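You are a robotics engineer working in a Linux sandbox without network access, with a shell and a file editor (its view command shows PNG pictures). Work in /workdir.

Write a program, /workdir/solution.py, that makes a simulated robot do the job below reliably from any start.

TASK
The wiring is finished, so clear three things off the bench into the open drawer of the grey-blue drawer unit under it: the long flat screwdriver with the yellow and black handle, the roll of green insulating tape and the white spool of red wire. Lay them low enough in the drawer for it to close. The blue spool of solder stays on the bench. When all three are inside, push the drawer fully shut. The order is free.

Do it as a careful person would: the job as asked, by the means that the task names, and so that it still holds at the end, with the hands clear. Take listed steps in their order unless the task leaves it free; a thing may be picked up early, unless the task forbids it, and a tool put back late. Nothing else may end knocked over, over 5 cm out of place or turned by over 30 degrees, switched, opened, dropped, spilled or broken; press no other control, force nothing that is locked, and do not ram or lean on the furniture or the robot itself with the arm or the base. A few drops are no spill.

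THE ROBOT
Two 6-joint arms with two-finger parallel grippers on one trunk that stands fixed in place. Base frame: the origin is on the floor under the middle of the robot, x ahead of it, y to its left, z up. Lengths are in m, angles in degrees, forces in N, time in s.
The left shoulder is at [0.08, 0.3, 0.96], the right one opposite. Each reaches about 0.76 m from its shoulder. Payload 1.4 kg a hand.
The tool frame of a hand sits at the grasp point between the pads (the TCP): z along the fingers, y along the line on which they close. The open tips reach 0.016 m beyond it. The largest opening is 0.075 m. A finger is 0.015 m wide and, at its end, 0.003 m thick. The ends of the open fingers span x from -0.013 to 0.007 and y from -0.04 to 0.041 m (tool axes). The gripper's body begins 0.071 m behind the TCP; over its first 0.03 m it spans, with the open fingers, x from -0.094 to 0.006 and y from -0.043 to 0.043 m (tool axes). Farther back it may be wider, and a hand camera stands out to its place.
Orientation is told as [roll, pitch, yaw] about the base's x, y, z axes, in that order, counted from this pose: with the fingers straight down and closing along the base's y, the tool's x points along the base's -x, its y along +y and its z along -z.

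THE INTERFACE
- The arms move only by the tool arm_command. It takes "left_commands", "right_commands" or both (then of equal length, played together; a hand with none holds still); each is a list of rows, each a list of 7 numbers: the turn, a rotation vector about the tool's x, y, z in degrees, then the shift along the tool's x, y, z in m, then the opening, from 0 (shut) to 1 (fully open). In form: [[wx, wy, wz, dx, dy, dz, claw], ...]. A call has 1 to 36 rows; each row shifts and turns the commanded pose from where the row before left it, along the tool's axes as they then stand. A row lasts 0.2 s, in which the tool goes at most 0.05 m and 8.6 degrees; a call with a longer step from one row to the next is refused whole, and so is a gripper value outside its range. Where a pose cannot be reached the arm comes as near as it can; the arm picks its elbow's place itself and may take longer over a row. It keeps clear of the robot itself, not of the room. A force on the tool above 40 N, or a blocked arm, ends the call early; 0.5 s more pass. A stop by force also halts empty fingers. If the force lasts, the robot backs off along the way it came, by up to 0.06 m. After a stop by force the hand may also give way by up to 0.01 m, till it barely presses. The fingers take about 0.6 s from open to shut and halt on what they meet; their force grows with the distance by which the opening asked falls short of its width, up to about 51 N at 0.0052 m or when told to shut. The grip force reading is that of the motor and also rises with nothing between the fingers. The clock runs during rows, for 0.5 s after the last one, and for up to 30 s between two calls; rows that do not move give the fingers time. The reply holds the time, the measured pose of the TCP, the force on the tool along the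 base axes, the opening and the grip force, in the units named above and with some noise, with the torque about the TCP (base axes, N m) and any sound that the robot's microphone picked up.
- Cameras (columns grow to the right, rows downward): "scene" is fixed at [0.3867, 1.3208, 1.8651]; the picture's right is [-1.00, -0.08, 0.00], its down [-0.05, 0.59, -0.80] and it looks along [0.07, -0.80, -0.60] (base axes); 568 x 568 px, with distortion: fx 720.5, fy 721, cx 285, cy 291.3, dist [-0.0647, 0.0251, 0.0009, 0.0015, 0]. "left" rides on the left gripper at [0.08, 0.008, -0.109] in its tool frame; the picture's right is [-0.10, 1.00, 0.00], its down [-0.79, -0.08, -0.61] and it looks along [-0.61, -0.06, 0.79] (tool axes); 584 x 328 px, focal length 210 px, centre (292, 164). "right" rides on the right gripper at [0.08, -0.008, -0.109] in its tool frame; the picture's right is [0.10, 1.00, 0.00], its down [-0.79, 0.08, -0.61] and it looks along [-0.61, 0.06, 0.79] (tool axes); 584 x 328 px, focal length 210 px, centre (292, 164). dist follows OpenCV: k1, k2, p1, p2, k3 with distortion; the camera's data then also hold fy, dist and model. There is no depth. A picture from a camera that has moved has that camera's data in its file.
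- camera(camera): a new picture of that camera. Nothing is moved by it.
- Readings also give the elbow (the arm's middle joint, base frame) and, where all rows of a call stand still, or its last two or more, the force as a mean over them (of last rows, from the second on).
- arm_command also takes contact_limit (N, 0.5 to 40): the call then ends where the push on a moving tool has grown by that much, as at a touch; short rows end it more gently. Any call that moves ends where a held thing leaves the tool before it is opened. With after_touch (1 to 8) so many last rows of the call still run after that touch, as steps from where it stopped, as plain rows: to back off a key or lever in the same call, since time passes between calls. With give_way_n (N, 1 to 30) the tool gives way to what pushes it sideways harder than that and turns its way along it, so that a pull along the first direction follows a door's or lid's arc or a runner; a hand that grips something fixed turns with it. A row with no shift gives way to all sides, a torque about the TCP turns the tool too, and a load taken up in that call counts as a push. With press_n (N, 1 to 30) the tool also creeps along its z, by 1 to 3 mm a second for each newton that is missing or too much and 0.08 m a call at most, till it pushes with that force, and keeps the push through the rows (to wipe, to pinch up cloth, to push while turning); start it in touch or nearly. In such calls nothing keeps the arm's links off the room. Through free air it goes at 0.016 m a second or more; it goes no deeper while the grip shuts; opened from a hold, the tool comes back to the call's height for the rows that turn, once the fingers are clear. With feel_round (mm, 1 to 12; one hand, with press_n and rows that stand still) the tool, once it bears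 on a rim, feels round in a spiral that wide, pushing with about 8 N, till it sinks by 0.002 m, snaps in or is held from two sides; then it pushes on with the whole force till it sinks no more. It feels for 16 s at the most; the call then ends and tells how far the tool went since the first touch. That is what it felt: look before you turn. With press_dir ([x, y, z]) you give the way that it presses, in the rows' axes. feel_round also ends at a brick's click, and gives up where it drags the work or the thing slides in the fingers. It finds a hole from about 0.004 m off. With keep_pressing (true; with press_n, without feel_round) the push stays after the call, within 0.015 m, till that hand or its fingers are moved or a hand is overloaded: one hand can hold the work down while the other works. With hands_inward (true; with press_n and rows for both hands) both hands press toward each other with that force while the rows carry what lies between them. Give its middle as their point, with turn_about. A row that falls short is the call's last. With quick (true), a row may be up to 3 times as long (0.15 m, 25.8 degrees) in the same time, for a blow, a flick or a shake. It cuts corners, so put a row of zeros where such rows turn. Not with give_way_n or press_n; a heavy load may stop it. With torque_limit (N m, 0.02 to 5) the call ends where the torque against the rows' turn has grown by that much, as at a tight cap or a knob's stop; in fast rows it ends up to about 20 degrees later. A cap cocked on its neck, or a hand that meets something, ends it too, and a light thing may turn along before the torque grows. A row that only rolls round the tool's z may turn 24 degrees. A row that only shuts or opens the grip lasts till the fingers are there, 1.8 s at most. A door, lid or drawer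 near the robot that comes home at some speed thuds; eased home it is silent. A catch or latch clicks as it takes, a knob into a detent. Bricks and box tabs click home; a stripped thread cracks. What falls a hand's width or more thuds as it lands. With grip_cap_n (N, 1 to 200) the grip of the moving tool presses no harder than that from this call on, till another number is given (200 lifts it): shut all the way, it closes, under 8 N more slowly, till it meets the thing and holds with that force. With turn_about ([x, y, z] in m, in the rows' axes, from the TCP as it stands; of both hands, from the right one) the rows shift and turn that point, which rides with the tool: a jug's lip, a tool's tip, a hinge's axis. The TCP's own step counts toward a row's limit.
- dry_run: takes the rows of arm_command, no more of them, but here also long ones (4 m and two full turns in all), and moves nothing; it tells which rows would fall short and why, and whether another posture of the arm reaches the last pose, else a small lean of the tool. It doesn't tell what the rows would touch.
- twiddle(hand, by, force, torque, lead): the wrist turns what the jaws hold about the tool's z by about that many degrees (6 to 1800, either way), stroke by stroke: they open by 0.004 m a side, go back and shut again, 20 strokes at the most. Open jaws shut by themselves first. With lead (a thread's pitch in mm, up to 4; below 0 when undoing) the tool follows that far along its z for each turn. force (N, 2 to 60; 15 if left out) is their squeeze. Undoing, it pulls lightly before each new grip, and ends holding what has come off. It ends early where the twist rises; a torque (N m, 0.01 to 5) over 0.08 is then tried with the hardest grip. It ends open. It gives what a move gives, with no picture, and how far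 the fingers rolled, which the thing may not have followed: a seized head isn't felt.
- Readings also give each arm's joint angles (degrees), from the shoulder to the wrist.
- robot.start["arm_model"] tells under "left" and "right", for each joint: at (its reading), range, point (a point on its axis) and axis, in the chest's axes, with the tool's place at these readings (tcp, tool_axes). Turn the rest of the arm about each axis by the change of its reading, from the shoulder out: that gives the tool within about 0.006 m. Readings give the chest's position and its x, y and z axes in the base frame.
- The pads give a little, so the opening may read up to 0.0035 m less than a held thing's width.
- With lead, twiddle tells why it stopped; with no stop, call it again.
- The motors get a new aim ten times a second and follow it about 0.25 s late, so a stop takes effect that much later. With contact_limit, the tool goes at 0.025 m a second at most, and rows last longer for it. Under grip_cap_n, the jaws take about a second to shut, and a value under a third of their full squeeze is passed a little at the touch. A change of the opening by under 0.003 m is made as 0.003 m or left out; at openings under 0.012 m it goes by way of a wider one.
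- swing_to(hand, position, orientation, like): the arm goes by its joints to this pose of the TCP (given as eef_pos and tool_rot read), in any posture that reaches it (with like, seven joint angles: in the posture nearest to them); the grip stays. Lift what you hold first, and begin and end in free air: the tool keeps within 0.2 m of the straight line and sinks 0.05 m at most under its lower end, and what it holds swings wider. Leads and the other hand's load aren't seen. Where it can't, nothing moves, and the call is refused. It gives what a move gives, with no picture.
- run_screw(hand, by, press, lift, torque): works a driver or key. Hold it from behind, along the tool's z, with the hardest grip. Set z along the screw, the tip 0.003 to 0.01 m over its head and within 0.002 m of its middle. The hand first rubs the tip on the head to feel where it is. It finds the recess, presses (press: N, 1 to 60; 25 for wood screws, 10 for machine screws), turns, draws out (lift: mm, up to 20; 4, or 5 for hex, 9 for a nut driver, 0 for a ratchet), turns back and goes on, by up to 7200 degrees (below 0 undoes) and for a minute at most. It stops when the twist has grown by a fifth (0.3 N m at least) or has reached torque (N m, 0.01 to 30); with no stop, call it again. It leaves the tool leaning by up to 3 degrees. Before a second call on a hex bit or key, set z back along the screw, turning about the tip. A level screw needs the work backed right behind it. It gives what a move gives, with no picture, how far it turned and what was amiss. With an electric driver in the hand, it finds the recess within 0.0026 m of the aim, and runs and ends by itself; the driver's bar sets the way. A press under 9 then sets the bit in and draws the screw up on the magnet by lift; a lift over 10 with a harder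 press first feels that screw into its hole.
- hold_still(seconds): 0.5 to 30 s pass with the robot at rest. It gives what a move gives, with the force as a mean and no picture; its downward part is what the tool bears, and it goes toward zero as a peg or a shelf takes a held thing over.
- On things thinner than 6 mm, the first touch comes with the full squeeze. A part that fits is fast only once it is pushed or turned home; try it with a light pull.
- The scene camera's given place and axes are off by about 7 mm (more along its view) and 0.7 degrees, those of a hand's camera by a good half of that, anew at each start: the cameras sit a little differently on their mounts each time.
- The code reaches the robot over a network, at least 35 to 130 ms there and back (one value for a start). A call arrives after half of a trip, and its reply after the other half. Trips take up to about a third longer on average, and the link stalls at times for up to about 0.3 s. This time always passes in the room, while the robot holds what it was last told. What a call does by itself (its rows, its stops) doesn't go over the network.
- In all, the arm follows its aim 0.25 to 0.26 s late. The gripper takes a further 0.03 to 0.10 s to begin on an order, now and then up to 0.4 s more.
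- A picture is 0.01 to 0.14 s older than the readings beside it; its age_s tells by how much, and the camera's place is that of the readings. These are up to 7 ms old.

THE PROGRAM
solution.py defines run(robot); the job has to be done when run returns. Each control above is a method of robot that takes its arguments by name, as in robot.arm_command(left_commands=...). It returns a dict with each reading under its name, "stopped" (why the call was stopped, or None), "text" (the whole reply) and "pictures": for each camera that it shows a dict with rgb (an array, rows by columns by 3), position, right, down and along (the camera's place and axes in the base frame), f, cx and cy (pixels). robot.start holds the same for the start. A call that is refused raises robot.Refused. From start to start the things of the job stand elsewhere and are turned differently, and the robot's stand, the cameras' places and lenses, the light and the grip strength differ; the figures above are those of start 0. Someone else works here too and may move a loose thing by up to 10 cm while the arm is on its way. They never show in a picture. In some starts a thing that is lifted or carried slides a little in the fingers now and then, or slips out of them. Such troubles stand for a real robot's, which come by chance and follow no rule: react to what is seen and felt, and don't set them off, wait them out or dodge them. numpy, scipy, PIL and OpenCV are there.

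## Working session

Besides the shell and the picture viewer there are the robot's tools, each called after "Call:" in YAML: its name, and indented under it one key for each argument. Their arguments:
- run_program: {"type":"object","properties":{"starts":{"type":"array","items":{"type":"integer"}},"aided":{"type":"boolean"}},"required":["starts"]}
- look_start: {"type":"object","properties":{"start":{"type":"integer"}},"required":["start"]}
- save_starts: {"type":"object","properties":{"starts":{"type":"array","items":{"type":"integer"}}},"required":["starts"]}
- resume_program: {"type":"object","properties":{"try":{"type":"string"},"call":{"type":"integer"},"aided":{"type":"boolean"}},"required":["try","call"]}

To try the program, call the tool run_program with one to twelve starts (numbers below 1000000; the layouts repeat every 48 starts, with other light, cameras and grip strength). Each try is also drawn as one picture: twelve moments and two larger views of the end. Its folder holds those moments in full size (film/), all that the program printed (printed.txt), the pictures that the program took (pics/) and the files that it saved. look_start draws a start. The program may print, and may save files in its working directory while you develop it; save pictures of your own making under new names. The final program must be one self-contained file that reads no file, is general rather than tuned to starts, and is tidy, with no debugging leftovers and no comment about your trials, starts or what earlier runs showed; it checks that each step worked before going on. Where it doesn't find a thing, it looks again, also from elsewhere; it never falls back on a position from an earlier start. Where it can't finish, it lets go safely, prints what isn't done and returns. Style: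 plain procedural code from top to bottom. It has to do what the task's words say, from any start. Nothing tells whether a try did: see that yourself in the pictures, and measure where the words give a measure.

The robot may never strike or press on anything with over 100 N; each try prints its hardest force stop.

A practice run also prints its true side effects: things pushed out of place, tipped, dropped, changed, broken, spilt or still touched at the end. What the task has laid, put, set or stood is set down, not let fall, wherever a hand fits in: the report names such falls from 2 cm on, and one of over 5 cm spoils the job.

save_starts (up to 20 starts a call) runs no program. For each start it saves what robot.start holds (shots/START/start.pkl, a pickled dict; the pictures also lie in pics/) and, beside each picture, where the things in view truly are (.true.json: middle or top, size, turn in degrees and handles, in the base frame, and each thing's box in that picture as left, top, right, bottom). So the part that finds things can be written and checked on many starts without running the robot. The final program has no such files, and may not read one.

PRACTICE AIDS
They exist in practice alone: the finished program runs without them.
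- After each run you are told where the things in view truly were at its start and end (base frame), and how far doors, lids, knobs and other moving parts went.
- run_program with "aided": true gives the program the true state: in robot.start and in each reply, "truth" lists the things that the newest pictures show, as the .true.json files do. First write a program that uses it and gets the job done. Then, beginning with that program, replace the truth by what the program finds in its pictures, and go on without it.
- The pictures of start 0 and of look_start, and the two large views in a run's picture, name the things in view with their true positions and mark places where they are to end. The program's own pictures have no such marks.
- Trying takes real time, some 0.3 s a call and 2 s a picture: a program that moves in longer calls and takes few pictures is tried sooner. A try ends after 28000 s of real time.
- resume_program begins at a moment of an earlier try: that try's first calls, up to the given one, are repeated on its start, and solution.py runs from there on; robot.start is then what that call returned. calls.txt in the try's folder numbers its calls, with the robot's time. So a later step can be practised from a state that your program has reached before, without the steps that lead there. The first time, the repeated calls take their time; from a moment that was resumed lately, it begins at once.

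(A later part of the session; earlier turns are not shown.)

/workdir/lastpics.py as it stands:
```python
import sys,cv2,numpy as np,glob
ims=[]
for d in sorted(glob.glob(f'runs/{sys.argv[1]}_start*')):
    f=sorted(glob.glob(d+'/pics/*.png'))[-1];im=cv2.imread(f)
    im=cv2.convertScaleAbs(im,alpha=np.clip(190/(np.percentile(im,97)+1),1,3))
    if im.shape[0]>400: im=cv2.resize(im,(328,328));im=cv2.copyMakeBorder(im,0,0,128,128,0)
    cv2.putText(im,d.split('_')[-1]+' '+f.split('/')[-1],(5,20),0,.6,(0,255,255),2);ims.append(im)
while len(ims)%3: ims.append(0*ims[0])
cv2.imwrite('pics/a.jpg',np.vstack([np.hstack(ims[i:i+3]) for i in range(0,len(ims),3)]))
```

View /workdir/pics/a.jpg

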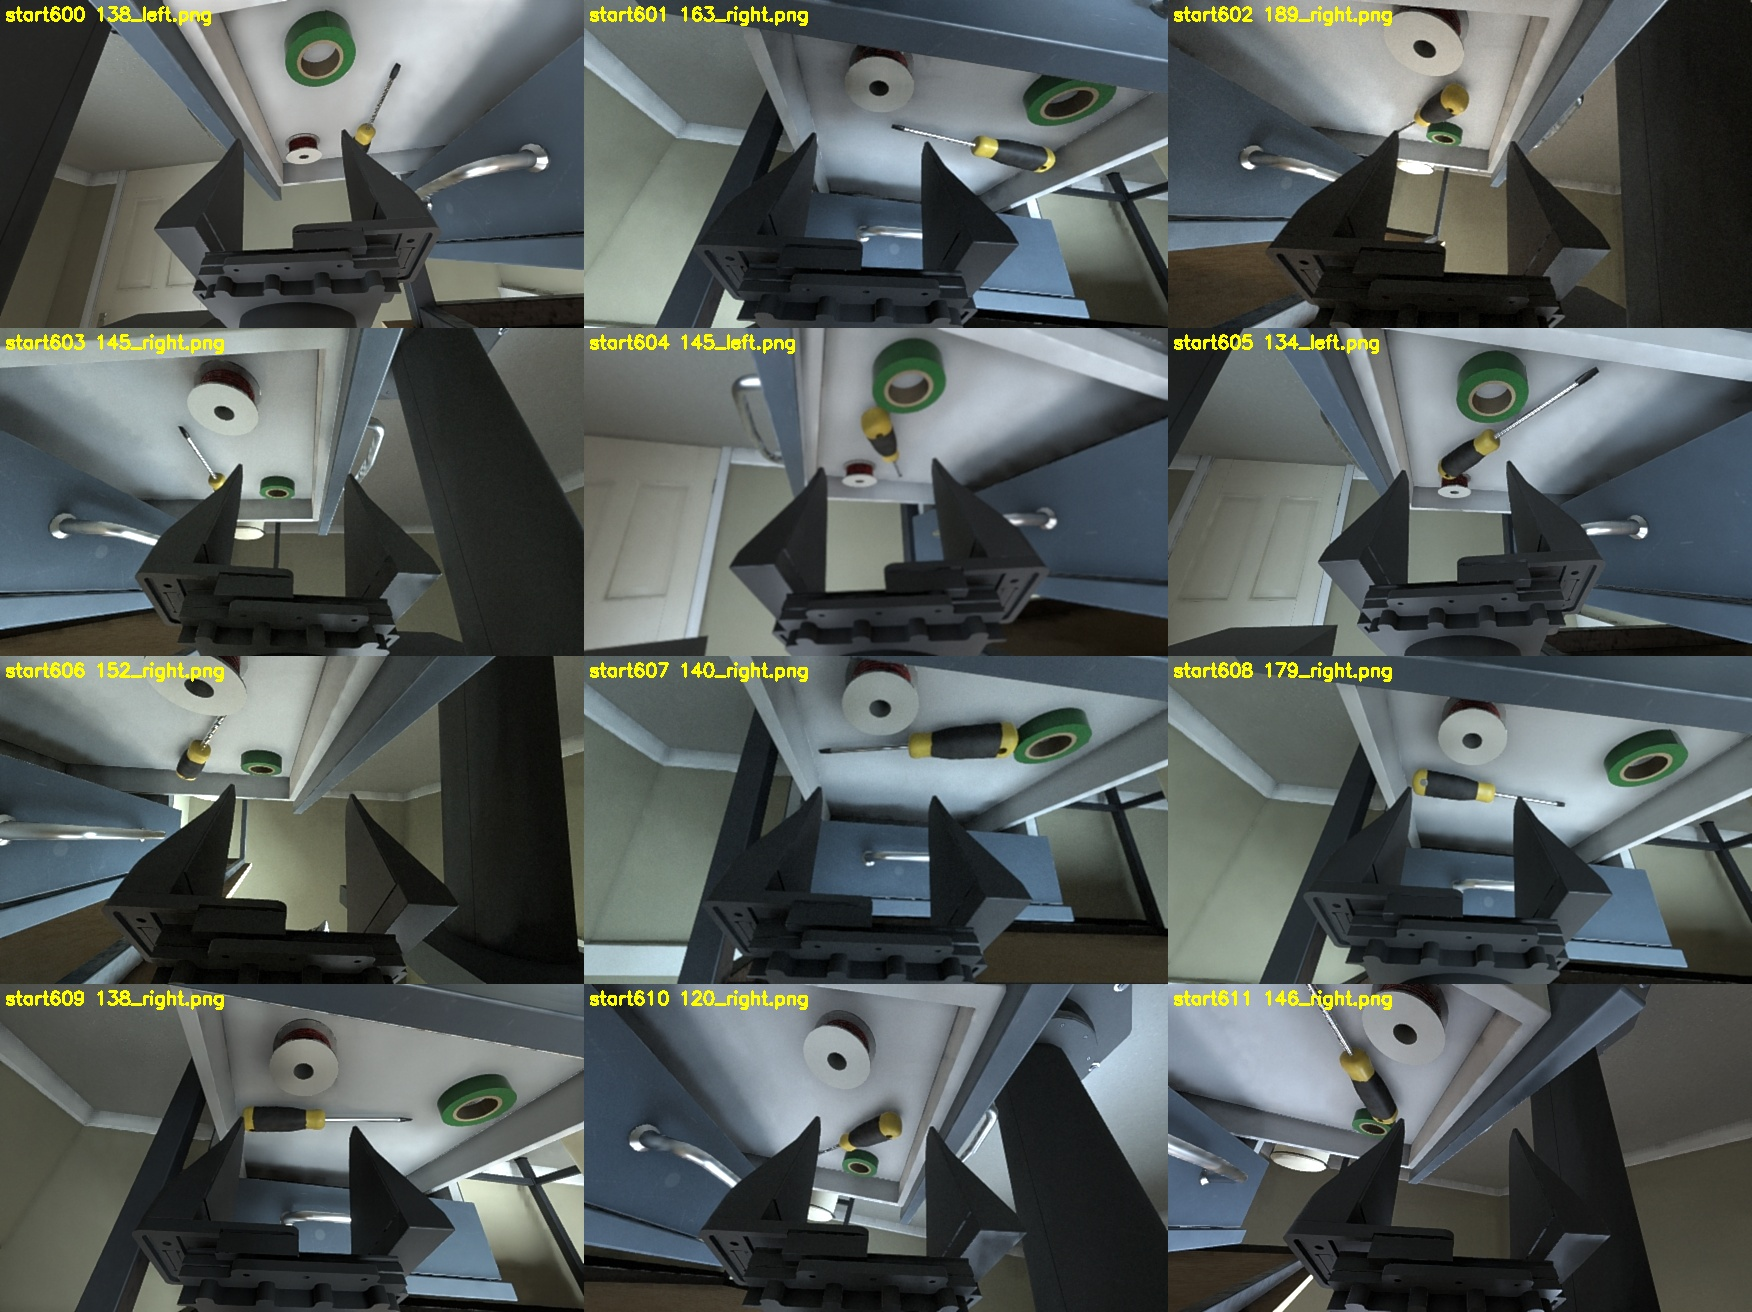

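Call:
run_program:
  starts: [612,613,614,615,616,617,618,619,620,621,622,623]

```text
start 612: the program ran to its end; ended at 196 s after 125 calls; force stops 0; side effects: none; picture: runs/047_start612/film.png
truly, at the start (base frame, m): flat screwdriver middle [0.604, 0.092, 0.865], turned 130.0 degrees; second drawer inside top [0.548, -0.02, 0.503], turned -90.0 degrees; insulating tape middle [0.557, 0.295, 0.859], turned 64.0 degrees; spool of red wire middle [0.622, -0.232, 0.864], turned 99.0 degrees; second drawer middle [0.491, -0.02, 0.511], slid to 0.25 (shut 0.0, open 0.395); new brass piezo disc middle [0.805, 0.22, 0.85], turned -90.0 degrees
truly, at the end (base frame, m): flat screwdriver middle [0.72, 0.019, 0.518], turned -113.0 degrees; insulating tape middle [0.653, 0.063, 0.512], turned 63.0 degrees; second drawer middle [0.741, -0.02, 0.511], slid to -0.0 (shut 0.0, open 0.395)
truly, parts that move: second drawer slides from 0 (shut) to 395 (open) mm: 250 at the start, 0 to 250 on the way, -0 at the end; top drawer slides from 0 (shut) to 395 (open) mm: 0 at the start, 0 to 0 on the way, 0 at the end; glue gun trigger turns from 0 (shut) to 24 (open) degrees: -0 at the start, -0 to -0 on the way, -0 at the end; amplifier gain knob turns from 0 (shut) to 270 (open) degrees: 0 at the start, 0 to 0 on the way, 0 at the end; third drawer slides from 0 (shut) to 395 (open) mm: 0 at the start, 0 to 0 on the way, 0 at the end; bottom drawer slides from 0 (shut) to 395 (open) mm: 0 at the start, 0 to 0 on the way, 0 at the end

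start 613: the program ran to its end; ended at 207 s after 126 calls; force stops 0; side effects: none; picture: runs/047_start613/film.png
truly, at the start (base frame, m): flat screwdriver middle [0.563, -0.045, 0.865], turned -149.0 degrees; second drawer inside top [0.498, -0.02, 0.503], turned -90.0 degrees; insulating tape middle [0.535, 0.297, 0.859], turned 116.0 degrees; spool of red wire middle [0.728, -0.113, 0.864], turned -113.0 degrees; second drawer middle [0.441, -0.02, 0.511], slid to 0.25 (shut 0.0, open 0.395); new brass piezo disc middle [0.755, 0.22, 0.85], turned -90.0 degrees; brass tip cleaner middle [0.775, 0.09, 0.859], turned -90.0 degrees; tip cleaner tray middle [0.775, 0.09, 0.854], turned -90.0 degrees
truly, at the end (base frame, m): flat screwdriver middle [0.655, 0.005, 0.518], turned -124.0 degrees; insulating tape middle [0.599, 0.063, 0.512], turned 107.0 degrees; second drawer middle [0.691, -0.02, 0.511], slid to -0.0 (shut 0.0, open 0.395)
truly, parts that move: second drawer slides from 0 (shut) to 395 (open) mm: 250 at the start, -0 to 250 on the way, -0 at the end; glue gun trigger turns from 0 (shut) to 24 (open) degrees: -0 at the start, -0 to -0 on the way, -0 at the end; top drawer slides from 0 (shut) to 395 (open) mm: 0 at the start, 0 to 0 on the way, 0 at the end; amplifier gain knob turns from 0 (shut) to 270 (open) degrees: 0 at the start, 0 to 0 on the way, 0 at the end; third drawer slides from 0 (shut) to 395 (open) mm: 0 at the start, 0 to 0 on the way, 0 at the end; bottom drawer slides from 0 (shut) to 395 (open) mm: 0 at the start, 0 to 0 on the way, 0 at the end; fume fan switch turns from -12 (shut) to 12 (open) degrees: -12 at the start, -12 to -12 on the way, -12 at the end; amplifier power key slides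 from 0 (shut) to 1 (open) mm: -0 at the start, -0 to -0 on the way, -0 at the end

start 614: the program ran to its end; ended at 196 s after 118 calls; force stops 0; side effects: none; picture: runs/047_start614/film.png
truly, at the start (base frame, m): flat screwdriver middle [0.549, -0.147, 0.865], turned 141.0 degrees; second drawer inside top [0.498, -0.12, 0.503], turned -90.0 degrees; insulating tape middle [0.503, 0.153, 0.859], turned -15.0 degrees; spool of red wire middle [0.555, -0.285, 0.864], turned 136.0 degrees; second drawer middle [0.441, -0.12, 0.511], slid to 0.25 (shut 0.0, open 0.395); new brass piezo disc middle [0.755, 0.12, 0.85], turned -90.0 degrees; top drawer middle [0.691, -0.12, 0.616], slid to 0.0 (shut 0.0, open 0.395)
truly, at the end (base frame, m): flat screwdriver middle [0.664, -0.166, 0.518], turned -61.0 degrees; insulating tape middle [0.63, -0.023, 0.512], turned -100.0 degrees; second drawer middle [0.691, -0.12, 0.511], slid to -0.0 (shut 0.0, open 0.395)
truly, parts that move: second drawer slides from 0 (shut) to 395 (open) mm: 250 at the start, -0 to 250 on the way, -0 at the end; top drawer slides from 0 (shut) to 395 (open) mm: 0 at the start, 0 to 0 on the way, 0 at the end; glue gun trigger turns from 0 (shut) to 24 (open) degrees: -0 at the start, -0 to -0 on the way, -0 at the end; amplifier gain knob turns from 0 (shut) to 270 (open) degrees: 0 at the start, 0 to 0 on the way, 0 at the end; third drawer slides from 0 (shut) to 395 (open) mm: 0 at the start, 0 to 0 on the way, 0 at the end; bottom drawer slides from 0 (shut) to 395 (open) mm: 0 at the start, 0 to 0 on the way, 0 at the end

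start 615: the program ran to its end; ended at 238 s after 149 calls; force stops 0; side effects: none; picture: runs/047_start615/film.png
truly, at the start (base frame, m): flat screwdriver middle [0.679, 0.105, 0.865], turned 74.0 degrees; second drawer inside top [0.548, -0.02, 0.503], turned -90.0 degrees; insulating tape middle [0.548, 0.3, 0.859], turned -171.0 degrees; spool of red wire middle [0.733, -0.214, 0.864], turned -79.0 degrees; second drawer middle [0.491, -0.02, 0.511], slid to 0.25 (shut 0.0, open 0.395); new brass piezo disc middle [0.805, 0.22, 0.85], turned -90.0 degrees
truly, at the end (base frame, m): flat screwdriver middle [0.738, 0.025, 0.51], turned -82.0 degrees; insulating tape middle [0.645, 0.066, 0.512], turned -173.0 degrees; second drawer middle [0.741, -0.02, 0.511], slid to -0.0 (shut 0.0, open 0.395)
truly, parts that move: second drawer slides from 0 (shut) to 395 (open) mm: 250 at the start, 0 to 250 on the way, -0 at the end; top drawer slides from 0 (shut) to 395 (open) mm: 0 at the start, 0 to 0 on the way, 0 at the end; glue gun trigger turns from 0 (shut) to 24 (open) degrees: -0 at the start, -0 to -0 on the way, -0 at the end; amplifier gain knob turns from 0 (shut) to 270 (open) degrees: 0 at the start, 0 to 0 on the way, 0 at the end; third drawer slides from 0 (shut) to 395 (open) mm: 0 at the start, 0 to 0 on the way, 0 at the end; bottom drawer slides from 0 (shut) to 395 (open) mm: 0 at the start, 0 to 0 on the way, 0 at the end; fume fan switch turns from -12 (shut) to 12 (open) degrees: -12 at the start, -12 to -12 on the way, -12 at the end

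start 616: the program ran to its end; ended at 251 s after 161 calls; force stops 0; side effects: none; picture: runs/047_start616/film.png
truly, at the start (base frame, m): flat screwdriver middle [0.587, -0.035, 0.865], turned -136.0 degrees; second drawer inside top [0.548, -0.07, 0.503], turned -90.0 degrees; insulating tape middle [0.587, 0.298, 0.859], turned -109.0 degrees; spool of red wire middle [0.697, -0.244, 0.864], turned -50.0 degrees; second drawer middle [0.491, -0.07, 0.511], slid to 0.25 (shut 0.0, open 0.395); new brass piezo disc middle [0.805, 0.17, 0.85], turned -90.0 degrees
truly, at the end (base frame, m): flat screwdriver middle [0.704, -0.114, 0.518], turned -61.0 degrees; insulating tape middle [0.687, 0.022, 0.512], turned 163.0 degrees; second drawer middle [0.741, -0.07, 0.511], slid to -0.0 (shut 0.0, open 0.395)
truly, parts that move: second drawer slides from 0 (shut) to 395 (open) mm: 250 at the start, -0 to 250 on the way, -0 at the end; top drawer slides from 0 (shut) to 395 (open) mm: 0 at the start, 0 to 0 on the way, 0 at the end; glue gun trigger turns from 0 (shut) to 24 (open) degrees: -0 at the start, -0 to -0 on the way, -0 at the end; amplifier power key slides from 0 (shut) to 1 (open) mm: -0 at the start, -0 to -0 on the way, -0 at the end; amplifier gain knob turns from 0 (shut) to 270 (open) degrees: 0 at the start, 0 to 0 on the way, 0 at the end; third drawer slides from 0 (shut) to 395 (open) mm: 0 at the start, 0 to 0 on the way, 0 at the end; bottom drawer slides from 0 (shut) to 395 (open) mm: 0 at the start, 0 to 0 on the way, 0 at the end; fume fan switch turns from -12 (shut) to 12 (open) degrees: -12 at the start, -12 to -12 on the way, -12 at the end

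start 617: the program ran to its end; ended at 268 s after 154 calls; force stops 0; side effects: none; picture: runs/047_start617/film.png
truly, at the start (base frame, m): flat screwdriver middle [0.728, -0.064, 0.865], turned -159.0 degrees; second drawer inside top [0.598, -0.07, 0.503], turned -90.0 degrees; insulating tape middle [0.64, 0.142, 0.859], turned -163.0 degrees; spool of red wire middle [0.628, -0.224, 0.864], turned 78.0 degrees; second drawer middle [0.541, -0.07, 0.511], slid to 0.25 (shut 0.0, open 0.395)
truly, at the end (base frame, m): flat screwdriver middle [0.749, -0.028, 0.518], turned -120.0 degrees; second drawer inside top [0.848, -0.07, 0.503], turned -90.0 degrees; insulating tape middle [0.694, 0.001, 0.512], turned -158.0 degrees; spool of red wire middle [0.74, -0.181, 0.517], turned 127.0 degrees; second drawer middle [0.791, -0.07, 0.511], slid to -0.0 (shut 0.0, open 0.395)
truly, parts that move: second drawer slides from 0 (shut) to 395 (open) mm: 250 at the start, -0 to 250.2 on the way, -0 at the end; top drawer slides from 0 (shut) to 395 (open) mm: 0 at the start, 0 to 0 on the way, 0 at the end; glue gun trigger turns from 0 (shut) to 24 (open) degrees: -0 at the start, -0 to -0 on the way, -0 at the end; amplifier gain knob turns from 0 (shut) to 270 (open) degrees: 0 at the start, 0 to 0 on the way, 0 at the end; third drawer slides from 0 (shut) to 395 (open) mm: 0 at the start, 0 to 0 on the way, 0 at the end; bottom drawer slides from 0 (shut) to 395 (open) mm: 0 at the start, 0 to 0 on the way, 0 at the end

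start 618: the program ran to its end; ended at 187 s after 125 calls; force stops 0; side effects: none; picture: runs/047_start618/film.png
truly, at the start (base frame, m): flat screwdriver middle [0.467, 0.497, 0.865], turned -84.0 degrees; second drawer inside top [0.472, 0.373, 0.503], turned -45.0 degrees; insulating tape middle [0.341, 0.626, 0.859], turned 165.0 degrees; spool of red wire middle [0.6, 0.246, 0.864], turned 114.0 degrees; second drawer middle [0.432, 0.333, 0.511], slid to 0.25 (shut 0.0, open 0.395); new brass piezo disc middle [0.484, 0.725, 0.85], turned -45.0 degrees; brass tip cleaner middle [0.59, 0.647, 0.859], turned -45.0 degrees; tip cleaner tray middle [0.59, 0.647, 0.854], turned -45.0 degrees; small jack plug middle [0.348, 1.007, 0.855], turned -52.0 degrees; mini usb plug middle [0.295, 1.055, 0.854], turned 29.0 degrees
truly, at the end (base frame, m): flat screwdriver middle [0.562, 0.522, 0.518], turned 110.0 degrees; spool of red wire middle [0.626, 0.394, 0.517], turned 84.0 degrees; second drawer middle [0.609, 0.51, 0.511], slid to -0.0 (shut 0.0, open 0.395); new brass piezo disc middle [0.484, 0.725, 0.85], turned -45.0 degrees; brass tip cleaner middle [0.59, 0.647, 0.859], turned -45.0 degrees; tip cleaner tray middle [0.59, 0.647, 0.854], turned -45.0 degrees
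truly, parts that move: second drawer slides from 0 (shut) to 395 (open) mm: 250 at the start, -0 to 250.6 on the way, -0 at the end; top drawer slides from 0 (shut) to 395 (open) mm: 0 at the start, 0 to 0 on the way, 0 at the end; amplifier gain knob turns from 0 (shut) to 270 (open) degrees: 0 at the start, 0 to 0 on the way, 0 at the end; glue gun trigger turns from 0 (shut) to 24 (open) degrees: -0 at the start, -0 to -0 on the way, -0 at the end; third drawer slides from 0 (shut) to 395 (open) mm: 0 at the start, 0 to 0 on the way, 0 at the end; bottom drawer slides from 0 (shut) to 395 (open) mm: 0 at the start, 0 to 0 on the way, 0 at the end

start 619: the program ran to its end; ended at 245 s after 140 calls; force stops 0; side effects: none; picture: runs/047_start619/film.png
truly, at the start (base frame, m): flat screwdriver middle [0.675, 0.037, 0.865], turned 178.0 degrees; second drawer inside top [0.548, -0.07, 0.503], turned -90.0 degrees; insulating tape middle [0.724, 0.187, 0.859], turned -161.0 degrees; spool of red wire middle [0.556, -0.164, 0.864], turned 125.0 degrees; second drawer middle [0.491, -0.07, 0.511], slid to 0.25 (shut 0.0, open 0.395); new brass piezo disc middle [0.805, 0.17, 0.85], turned -90.0 degrees
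truly, at the end (base frame, m): flat screwdriver middle [0.696, -0.079, 0.51], turned 65.0 degrees; insulating tape middle [0.663, -0.008, 0.512], turned 120.0 degrees; spool of red wire middle [0.708, -0.204, 0.517], turned 48.0 degrees; second drawer middle [0.741, -0.07, 0.511], slid to -0.0 (shut 0.0, open 0.395)
truly, parts that move: second drawer slides from 0 (shut) to 395 (open) mm: 250 at the start, -0 to 250.2 on the way, -0 at the end; top drawer slides from 0 (shut) to 395 (open) mm: 0 at the start, 0 to 0 on the way, 0 at the end; glue gun trigger turns from 0 (shut) to 24 (open) degrees: -0 at the start, -0 to -0 on the way, -0 at the end; amplifier power key slides from 0 (shut) to 1 (open) mm: -0 at the start, -0 to -0 on the way, -0 at the end; amplifier gain knob turns from 0 (shut) to 270 (open) degrees: 0 at the start, 0 to 0 on the way, 0 at the end; third drawer slides from 0 (shut) to 395 (open) mm: 0 at the start, 0 to 0 on the way, 0 at the end; bottom drawer slides from 0 (shut) to 395 (open) mm: 0 at the start, 0 to 0 on the way, 0 at the end

start 620: the program ran to its end; ended at 214 s after 133 calls; force stops 0; side effects: none; picture: runs/047_start620/film.png
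truly, at the start (base frame, m): flat screwdriver middle [0.671, -0.059, 0.865], turned -12.0 degrees; second drawer inside top [0.598, -0.07, 0.503], turned -90.0 degrees; insulating tape middle [0.735, 0.292, 0.859], turned -130.0 degrees; spool of red wire middle [0.687, -0.321, 0.864], turned 8.0 degrees; second drawer middle [0.541, -0.07, 0.511], slid to 0.25 (shut 0.0, open 0.395)
truly, at the end (base frame, m): flat screwdriver middle [0.773, -0.119, 0.518], turned 89.0 degrees; insulating tape middle [0.707, 0.018, 0.512], turned 140.0 degrees; spool of red wire middle [0.684, -0.161, 0.517], turned 7.0 degrees; second drawer middle [0.791, -0.07, 0.511], slid to -0.0 (shut 0.0, open 0.395)
truly, parts that move: second drawer slides from 0 (shut) to 395 (open) mm: 250 at the start, 0 to 250 on the way, -0 at the end; top drawer slides from 0 (shut) to 395 (open) mm: 0 at the start, 0 to 0 on the way, 0 at the end; glue gun trigger turns from 0 (shut) to 24 (open) degrees: -0 at the start, -0 to -0 on the way, -0 at the end; third drawer slides from 0 (shut) to 395 (open) mm: 0 at the start, 0 to 0 on the way, 0 at the end; bottom drawer slides from 0 (shut) to 395 (open) mm: 0 at the start, 0 to 0 on the way, 0 at the end

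start 621: the program ran to its end; ended at 203 s after 135 calls; force stops 0; side effects: none; picture: runs/047_start621/film.png
truly, at the start (base frame, m): flat screwdriver middle [0.576, 0.063, 0.865], turned -160.0 degrees; second drawer inside top [0.498, -0.02, 0.503], turned -90.0 degrees; insulating tape middle [0.593, 0.298, 0.859], turned -123.0 degrees; spool of red wire middle [0.691, -0.173, 0.864], turned -81.0 degrees; second drawer middle [0.441, -0.02, 0.511], slid to 0.25 (shut 0.0, open 0.395); new brass piezo disc middle [0.755, 0.22, 0.85], turned -90.0 degrees; brass tip cleaner middle [0.775, 0.09, 0.859], turned -90.0 degrees; tip cleaner tray middle [0.775, 0.09, 0.854], turned -90.0 degrees
truly, at the end (base frame, m): flat screwdriver middle [0.655, 0.017, 0.518], turned 59.0 degrees; insulating tape middle [0.619, 0.074, 0.512], turned 150.0 degrees; second drawer middle [0.691, -0.02, 0.511], slid to -0.0 (shut 0.0, open 0.395)
truly, parts that move: second drawer slides from 0 (shut) to 395 (open) mm: 250 at the start, -0 to 250.1 on the way, -0 at the end; top drawer slides from 0 (shut) to 395 (open) mm: 0 at the start, 0 to 0 on the way, 0 at the end; amplifier power key slides from 0 (shut) to 1 (open) mm: -0 at the start, -0 to -0 on the way, -0 at the end; glue gun trigger turns from 0 (shut) to 24 (open) degrees: -0 at the start, -0 to -0 on the way, -0 at the end; amplifier gain knob turns from 0 (shut) to 270 (open) degrees: 0 at the start, 0 to 0 on the way, 0 at the end; third drawer slides from 0 (shut) to 395 (open) mm: 0 at the start, 0 to 0 on the way, 0 at the end; bottom drawer slides from 0 (shut) to 395 (open) mm: 0 at the start, 0 to 0 on the way, 0 at the end; fume fan switch turns from -12 (shut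) to 12 (open) degrees: -12 at the start, -12 to -12 on the way, -12 at the end

start 622: the program ran to its end; ended at 204 s after 123 calls; force stops 0; side effects: none; picture: runs/047_start622/film.png
truly, at the start (base frame, m): flat screwdriver middle [0.588, -0.051, 0.865], turned -9.0 degrees; second drawer inside top [0.498, -0.07, 0.503], turned -90.0 degrees; insulating tape middle [0.64, 0.169, 0.859], turned 2.0 degrees; spool of red wire middle [0.628, -0.211, 0.864], turned -122.0 degrees; second drawer middle [0.441, -0.07, 0.511], slid to 0.25 (shut 0.0, open 0.395); new brass piezo disc middle [0.755, 0.17, 0.85], turned -90.0 degrees
truly, at the end (base frame, m): flat screwdriver middle [0.659, -0.048, 0.51], turned 67.0 degrees; insulating tape middle [0.593, 0.023, 0.512], turned 13.0 degrees; second drawer middle [0.691, -0.07, 0.511], slid to -0.0 (shut 0.0, open 0.395)
truly, parts that move: second drawer slides from 0 (shut) to 395 (open) mm: 250 at the start, -0 to 250 on the way, -0 at the end; top drawer slides from 0 (shut) to 395 (open) mm: 0 at the start, 0 to 0 on the way, 0 at the end; glue gun trigger turns from 0 (shut) to 24 (open) degrees: -0 at the start, -0 to -0 on the way, -0 at the end; amplifier gain knob turns from 0 (shut) to 270 (open) degrees: 0 at the start, 0 to 0 on the way, 0 at the end; third drawer slides from 0 (shut) to 395 (open) mm: 0 at the start, 0 to 0 on the way, 0 at the end; bottom drawer slides from 0 (shut) to 395 (open) mm: 0 at the start, 0 to 0 on the way, 0 at the end; fume fan switch turns from -12 (shut) to 12 (open) degrees: -12 at the start, -12 to -12 on the way, -12 at the end

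start 623: the program ran to its end; ended at 263 s after 168 calls; force stops 0; side effects: none; picture: runs/047_start623/film.png
truly, at the start (base frame, m): flat screwdriver middle [0.715, 0.095, 0.865], turned -100.0 degrees; second drawer inside top [0.548, 0.03, 0.503], turned -90.0 degrees; insulating tape middle [0.592, 0.263, 0.859], turned 140.0 degrees; spool of red wire middle [0.73, -0.231, 0.864], turned 59.0 degrees; second drawer middle [0.491, 0.03, 0.511], slid to 0.25 (shut 0.0, open 0.395); new brass piezo disc middle [0.805, 0.27, 0.85], turned -90.0 degrees
truly, at the end (base frame, m): flat screwdriver middle [0.693, -0.01, 0.518], turned -73.0 degrees; insulating tape middle [0.662, 0.126, 0.512], turned 42.0 degrees; second drawer middle [0.741, 0.03, 0.511], slid to -0.0 (shut 0.0, open 0.395)
truly, parts that move: second drawer slides from 0 (shut) to 395 (open) mm: 250 at the start, -0 to 250 on the way, -0 at the end; amplifier power key slides from 0 (shut) to 1 (open) mm: -0 at the start, -0 to -0 on the way, -0 at the end; top drawer slides from 0 (shut) to 395 (open) mm: 0 at the start, 0 to 0 on the way, 0 at the end; amplifier gain knob turns from 0 (shut) to 270 (open) degrees: 0 at the start, 0 to 0 on the way, 0 at the end; glue gun trigger turns from 0 (shut) to 24 (open) degrees: -0 at the start, -0 to -0 on the way, -0 at the end; third drawer slides from 0 (shut) to 395 (open) mm: 0 at the start, 0 to 0 on the way, 0 at the end; bottom drawer slides from 0 (shut) to 395 (open) mm: 0 at the start, 0 to 0 on the way, 0 at the end; fume fan switch turns from -12 (shut) to 12 (open) degrees: -12 at the start, -12 to -12 on the way, -12 at the end
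```

```bash
cd /workdir && cat runs/047_start*/printed.txt; python lastpics.py 047
```

```text
(no output)
```

View /workdir/pics/a.jpg

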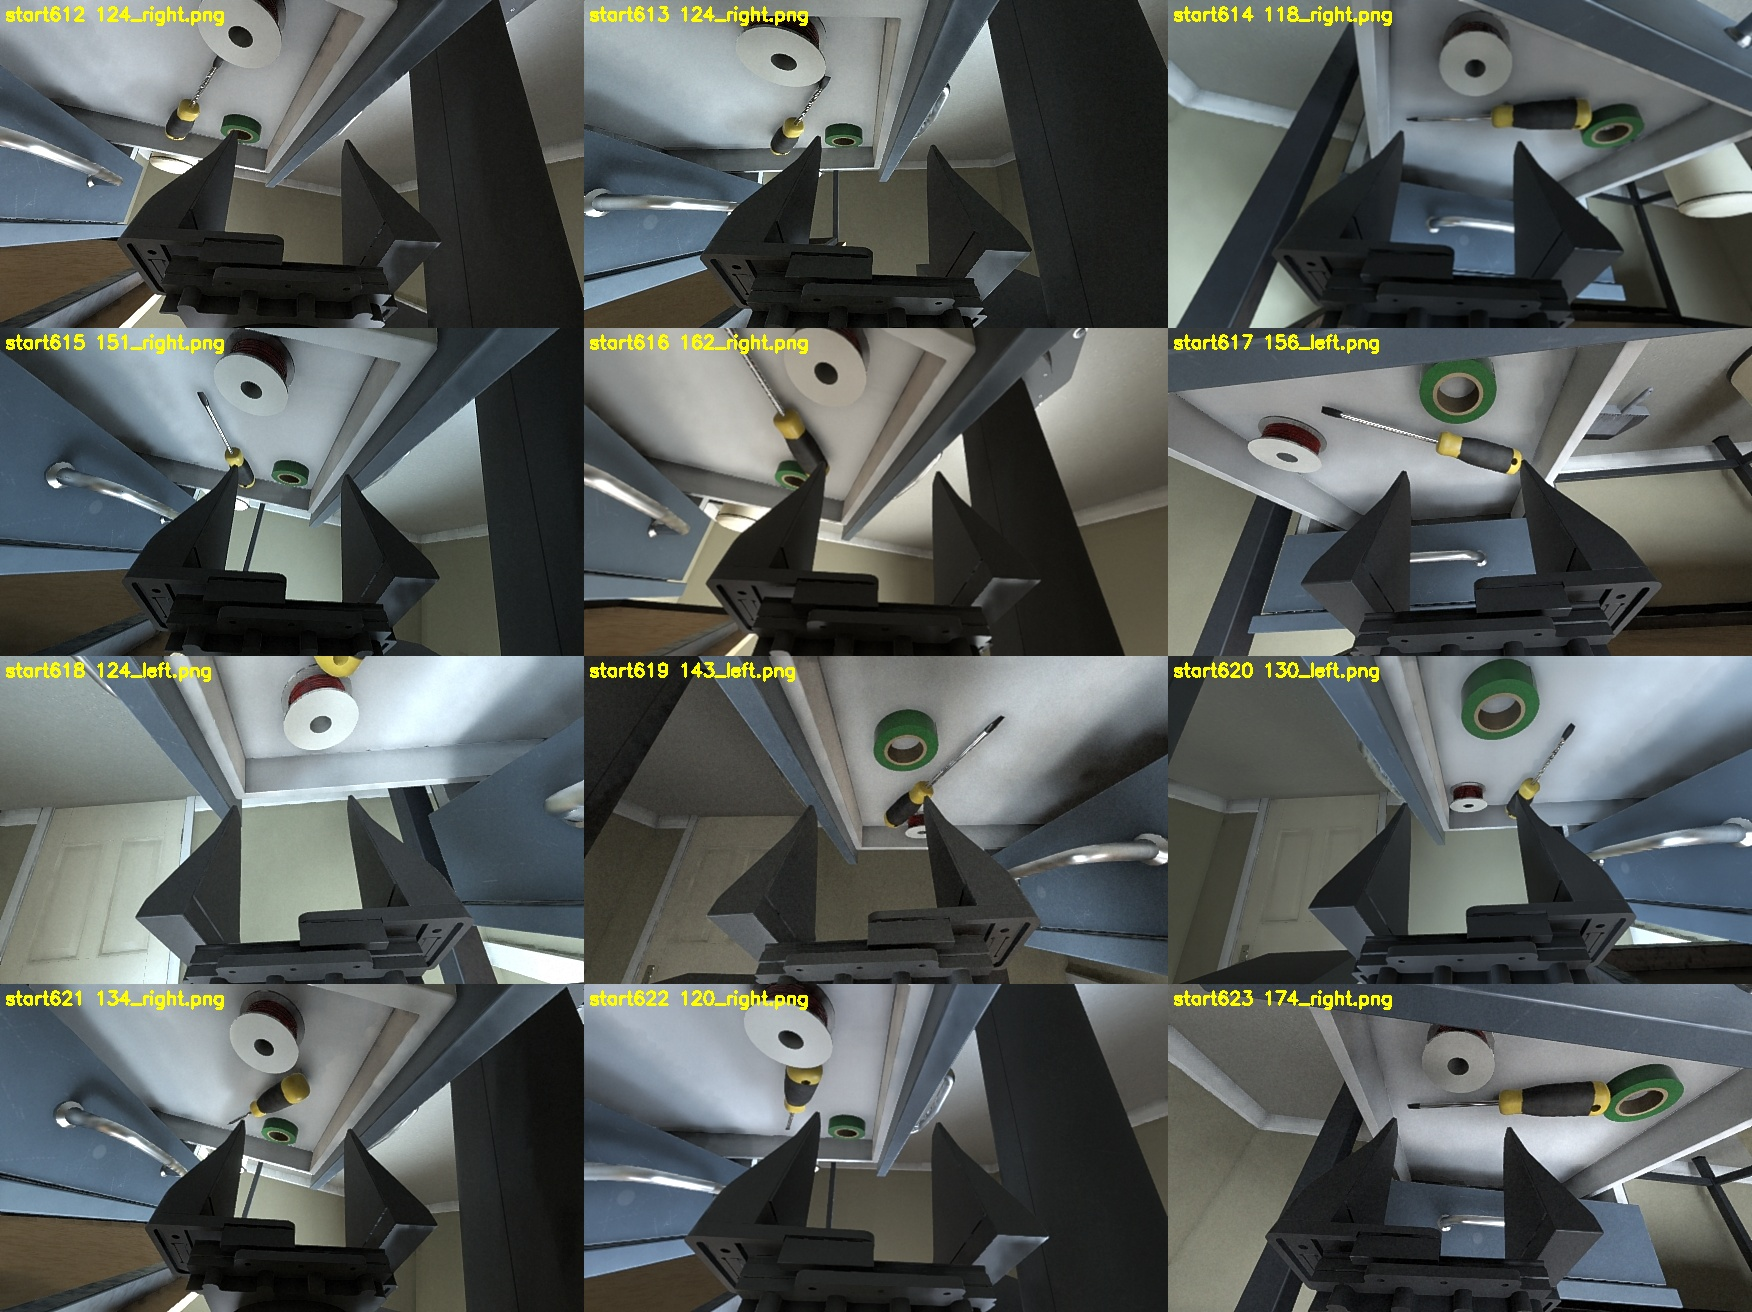

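```bash
cd /workdir && ls runs/047_start618/pics/*.png | sed 's/.*\///' | tr '\n' ' '; ls runs/047_start618/film; python - <<'E'
import cv2,glob,numpy as np
fs=sorted(glob.glob('/workdir/runs/047_start618/film/*.png'))[-4:]
ims=[cv2.imread(f) for f in fs]
print([i.shape for i in ims])
cv2.imwrite('/workdir/pics/a.jpg',np.vstack([np.hstack(ims[:2]),np.hstack(ims[2:])]))
E
```

```text
000_left.png 000_right.png 000_scene.png 005_left.png 007_left.png 011_right.png 014_right.png 016_scene.png 019_left.png 021_left.png 026_left.png 028_left.png 051_left.png 053_left.png 058_left.png 060_left.png 064_left.png 066_left.png 089_left.png 091_left.png 095_left.png 097_left.png 100_left.png 122_left.png 124_left.png 00_0s.png
01_18s.png
02_30s.png
03_50s.png
04_66s.png
05_77s.png
06_95s.png
07_105s.png
08_126s.png
09_151s.png
10_168s.png
11_187s.png
[(400, 640, 3), (400, 640, 3), (400, 640, 3), (400, 640, 3)]
```

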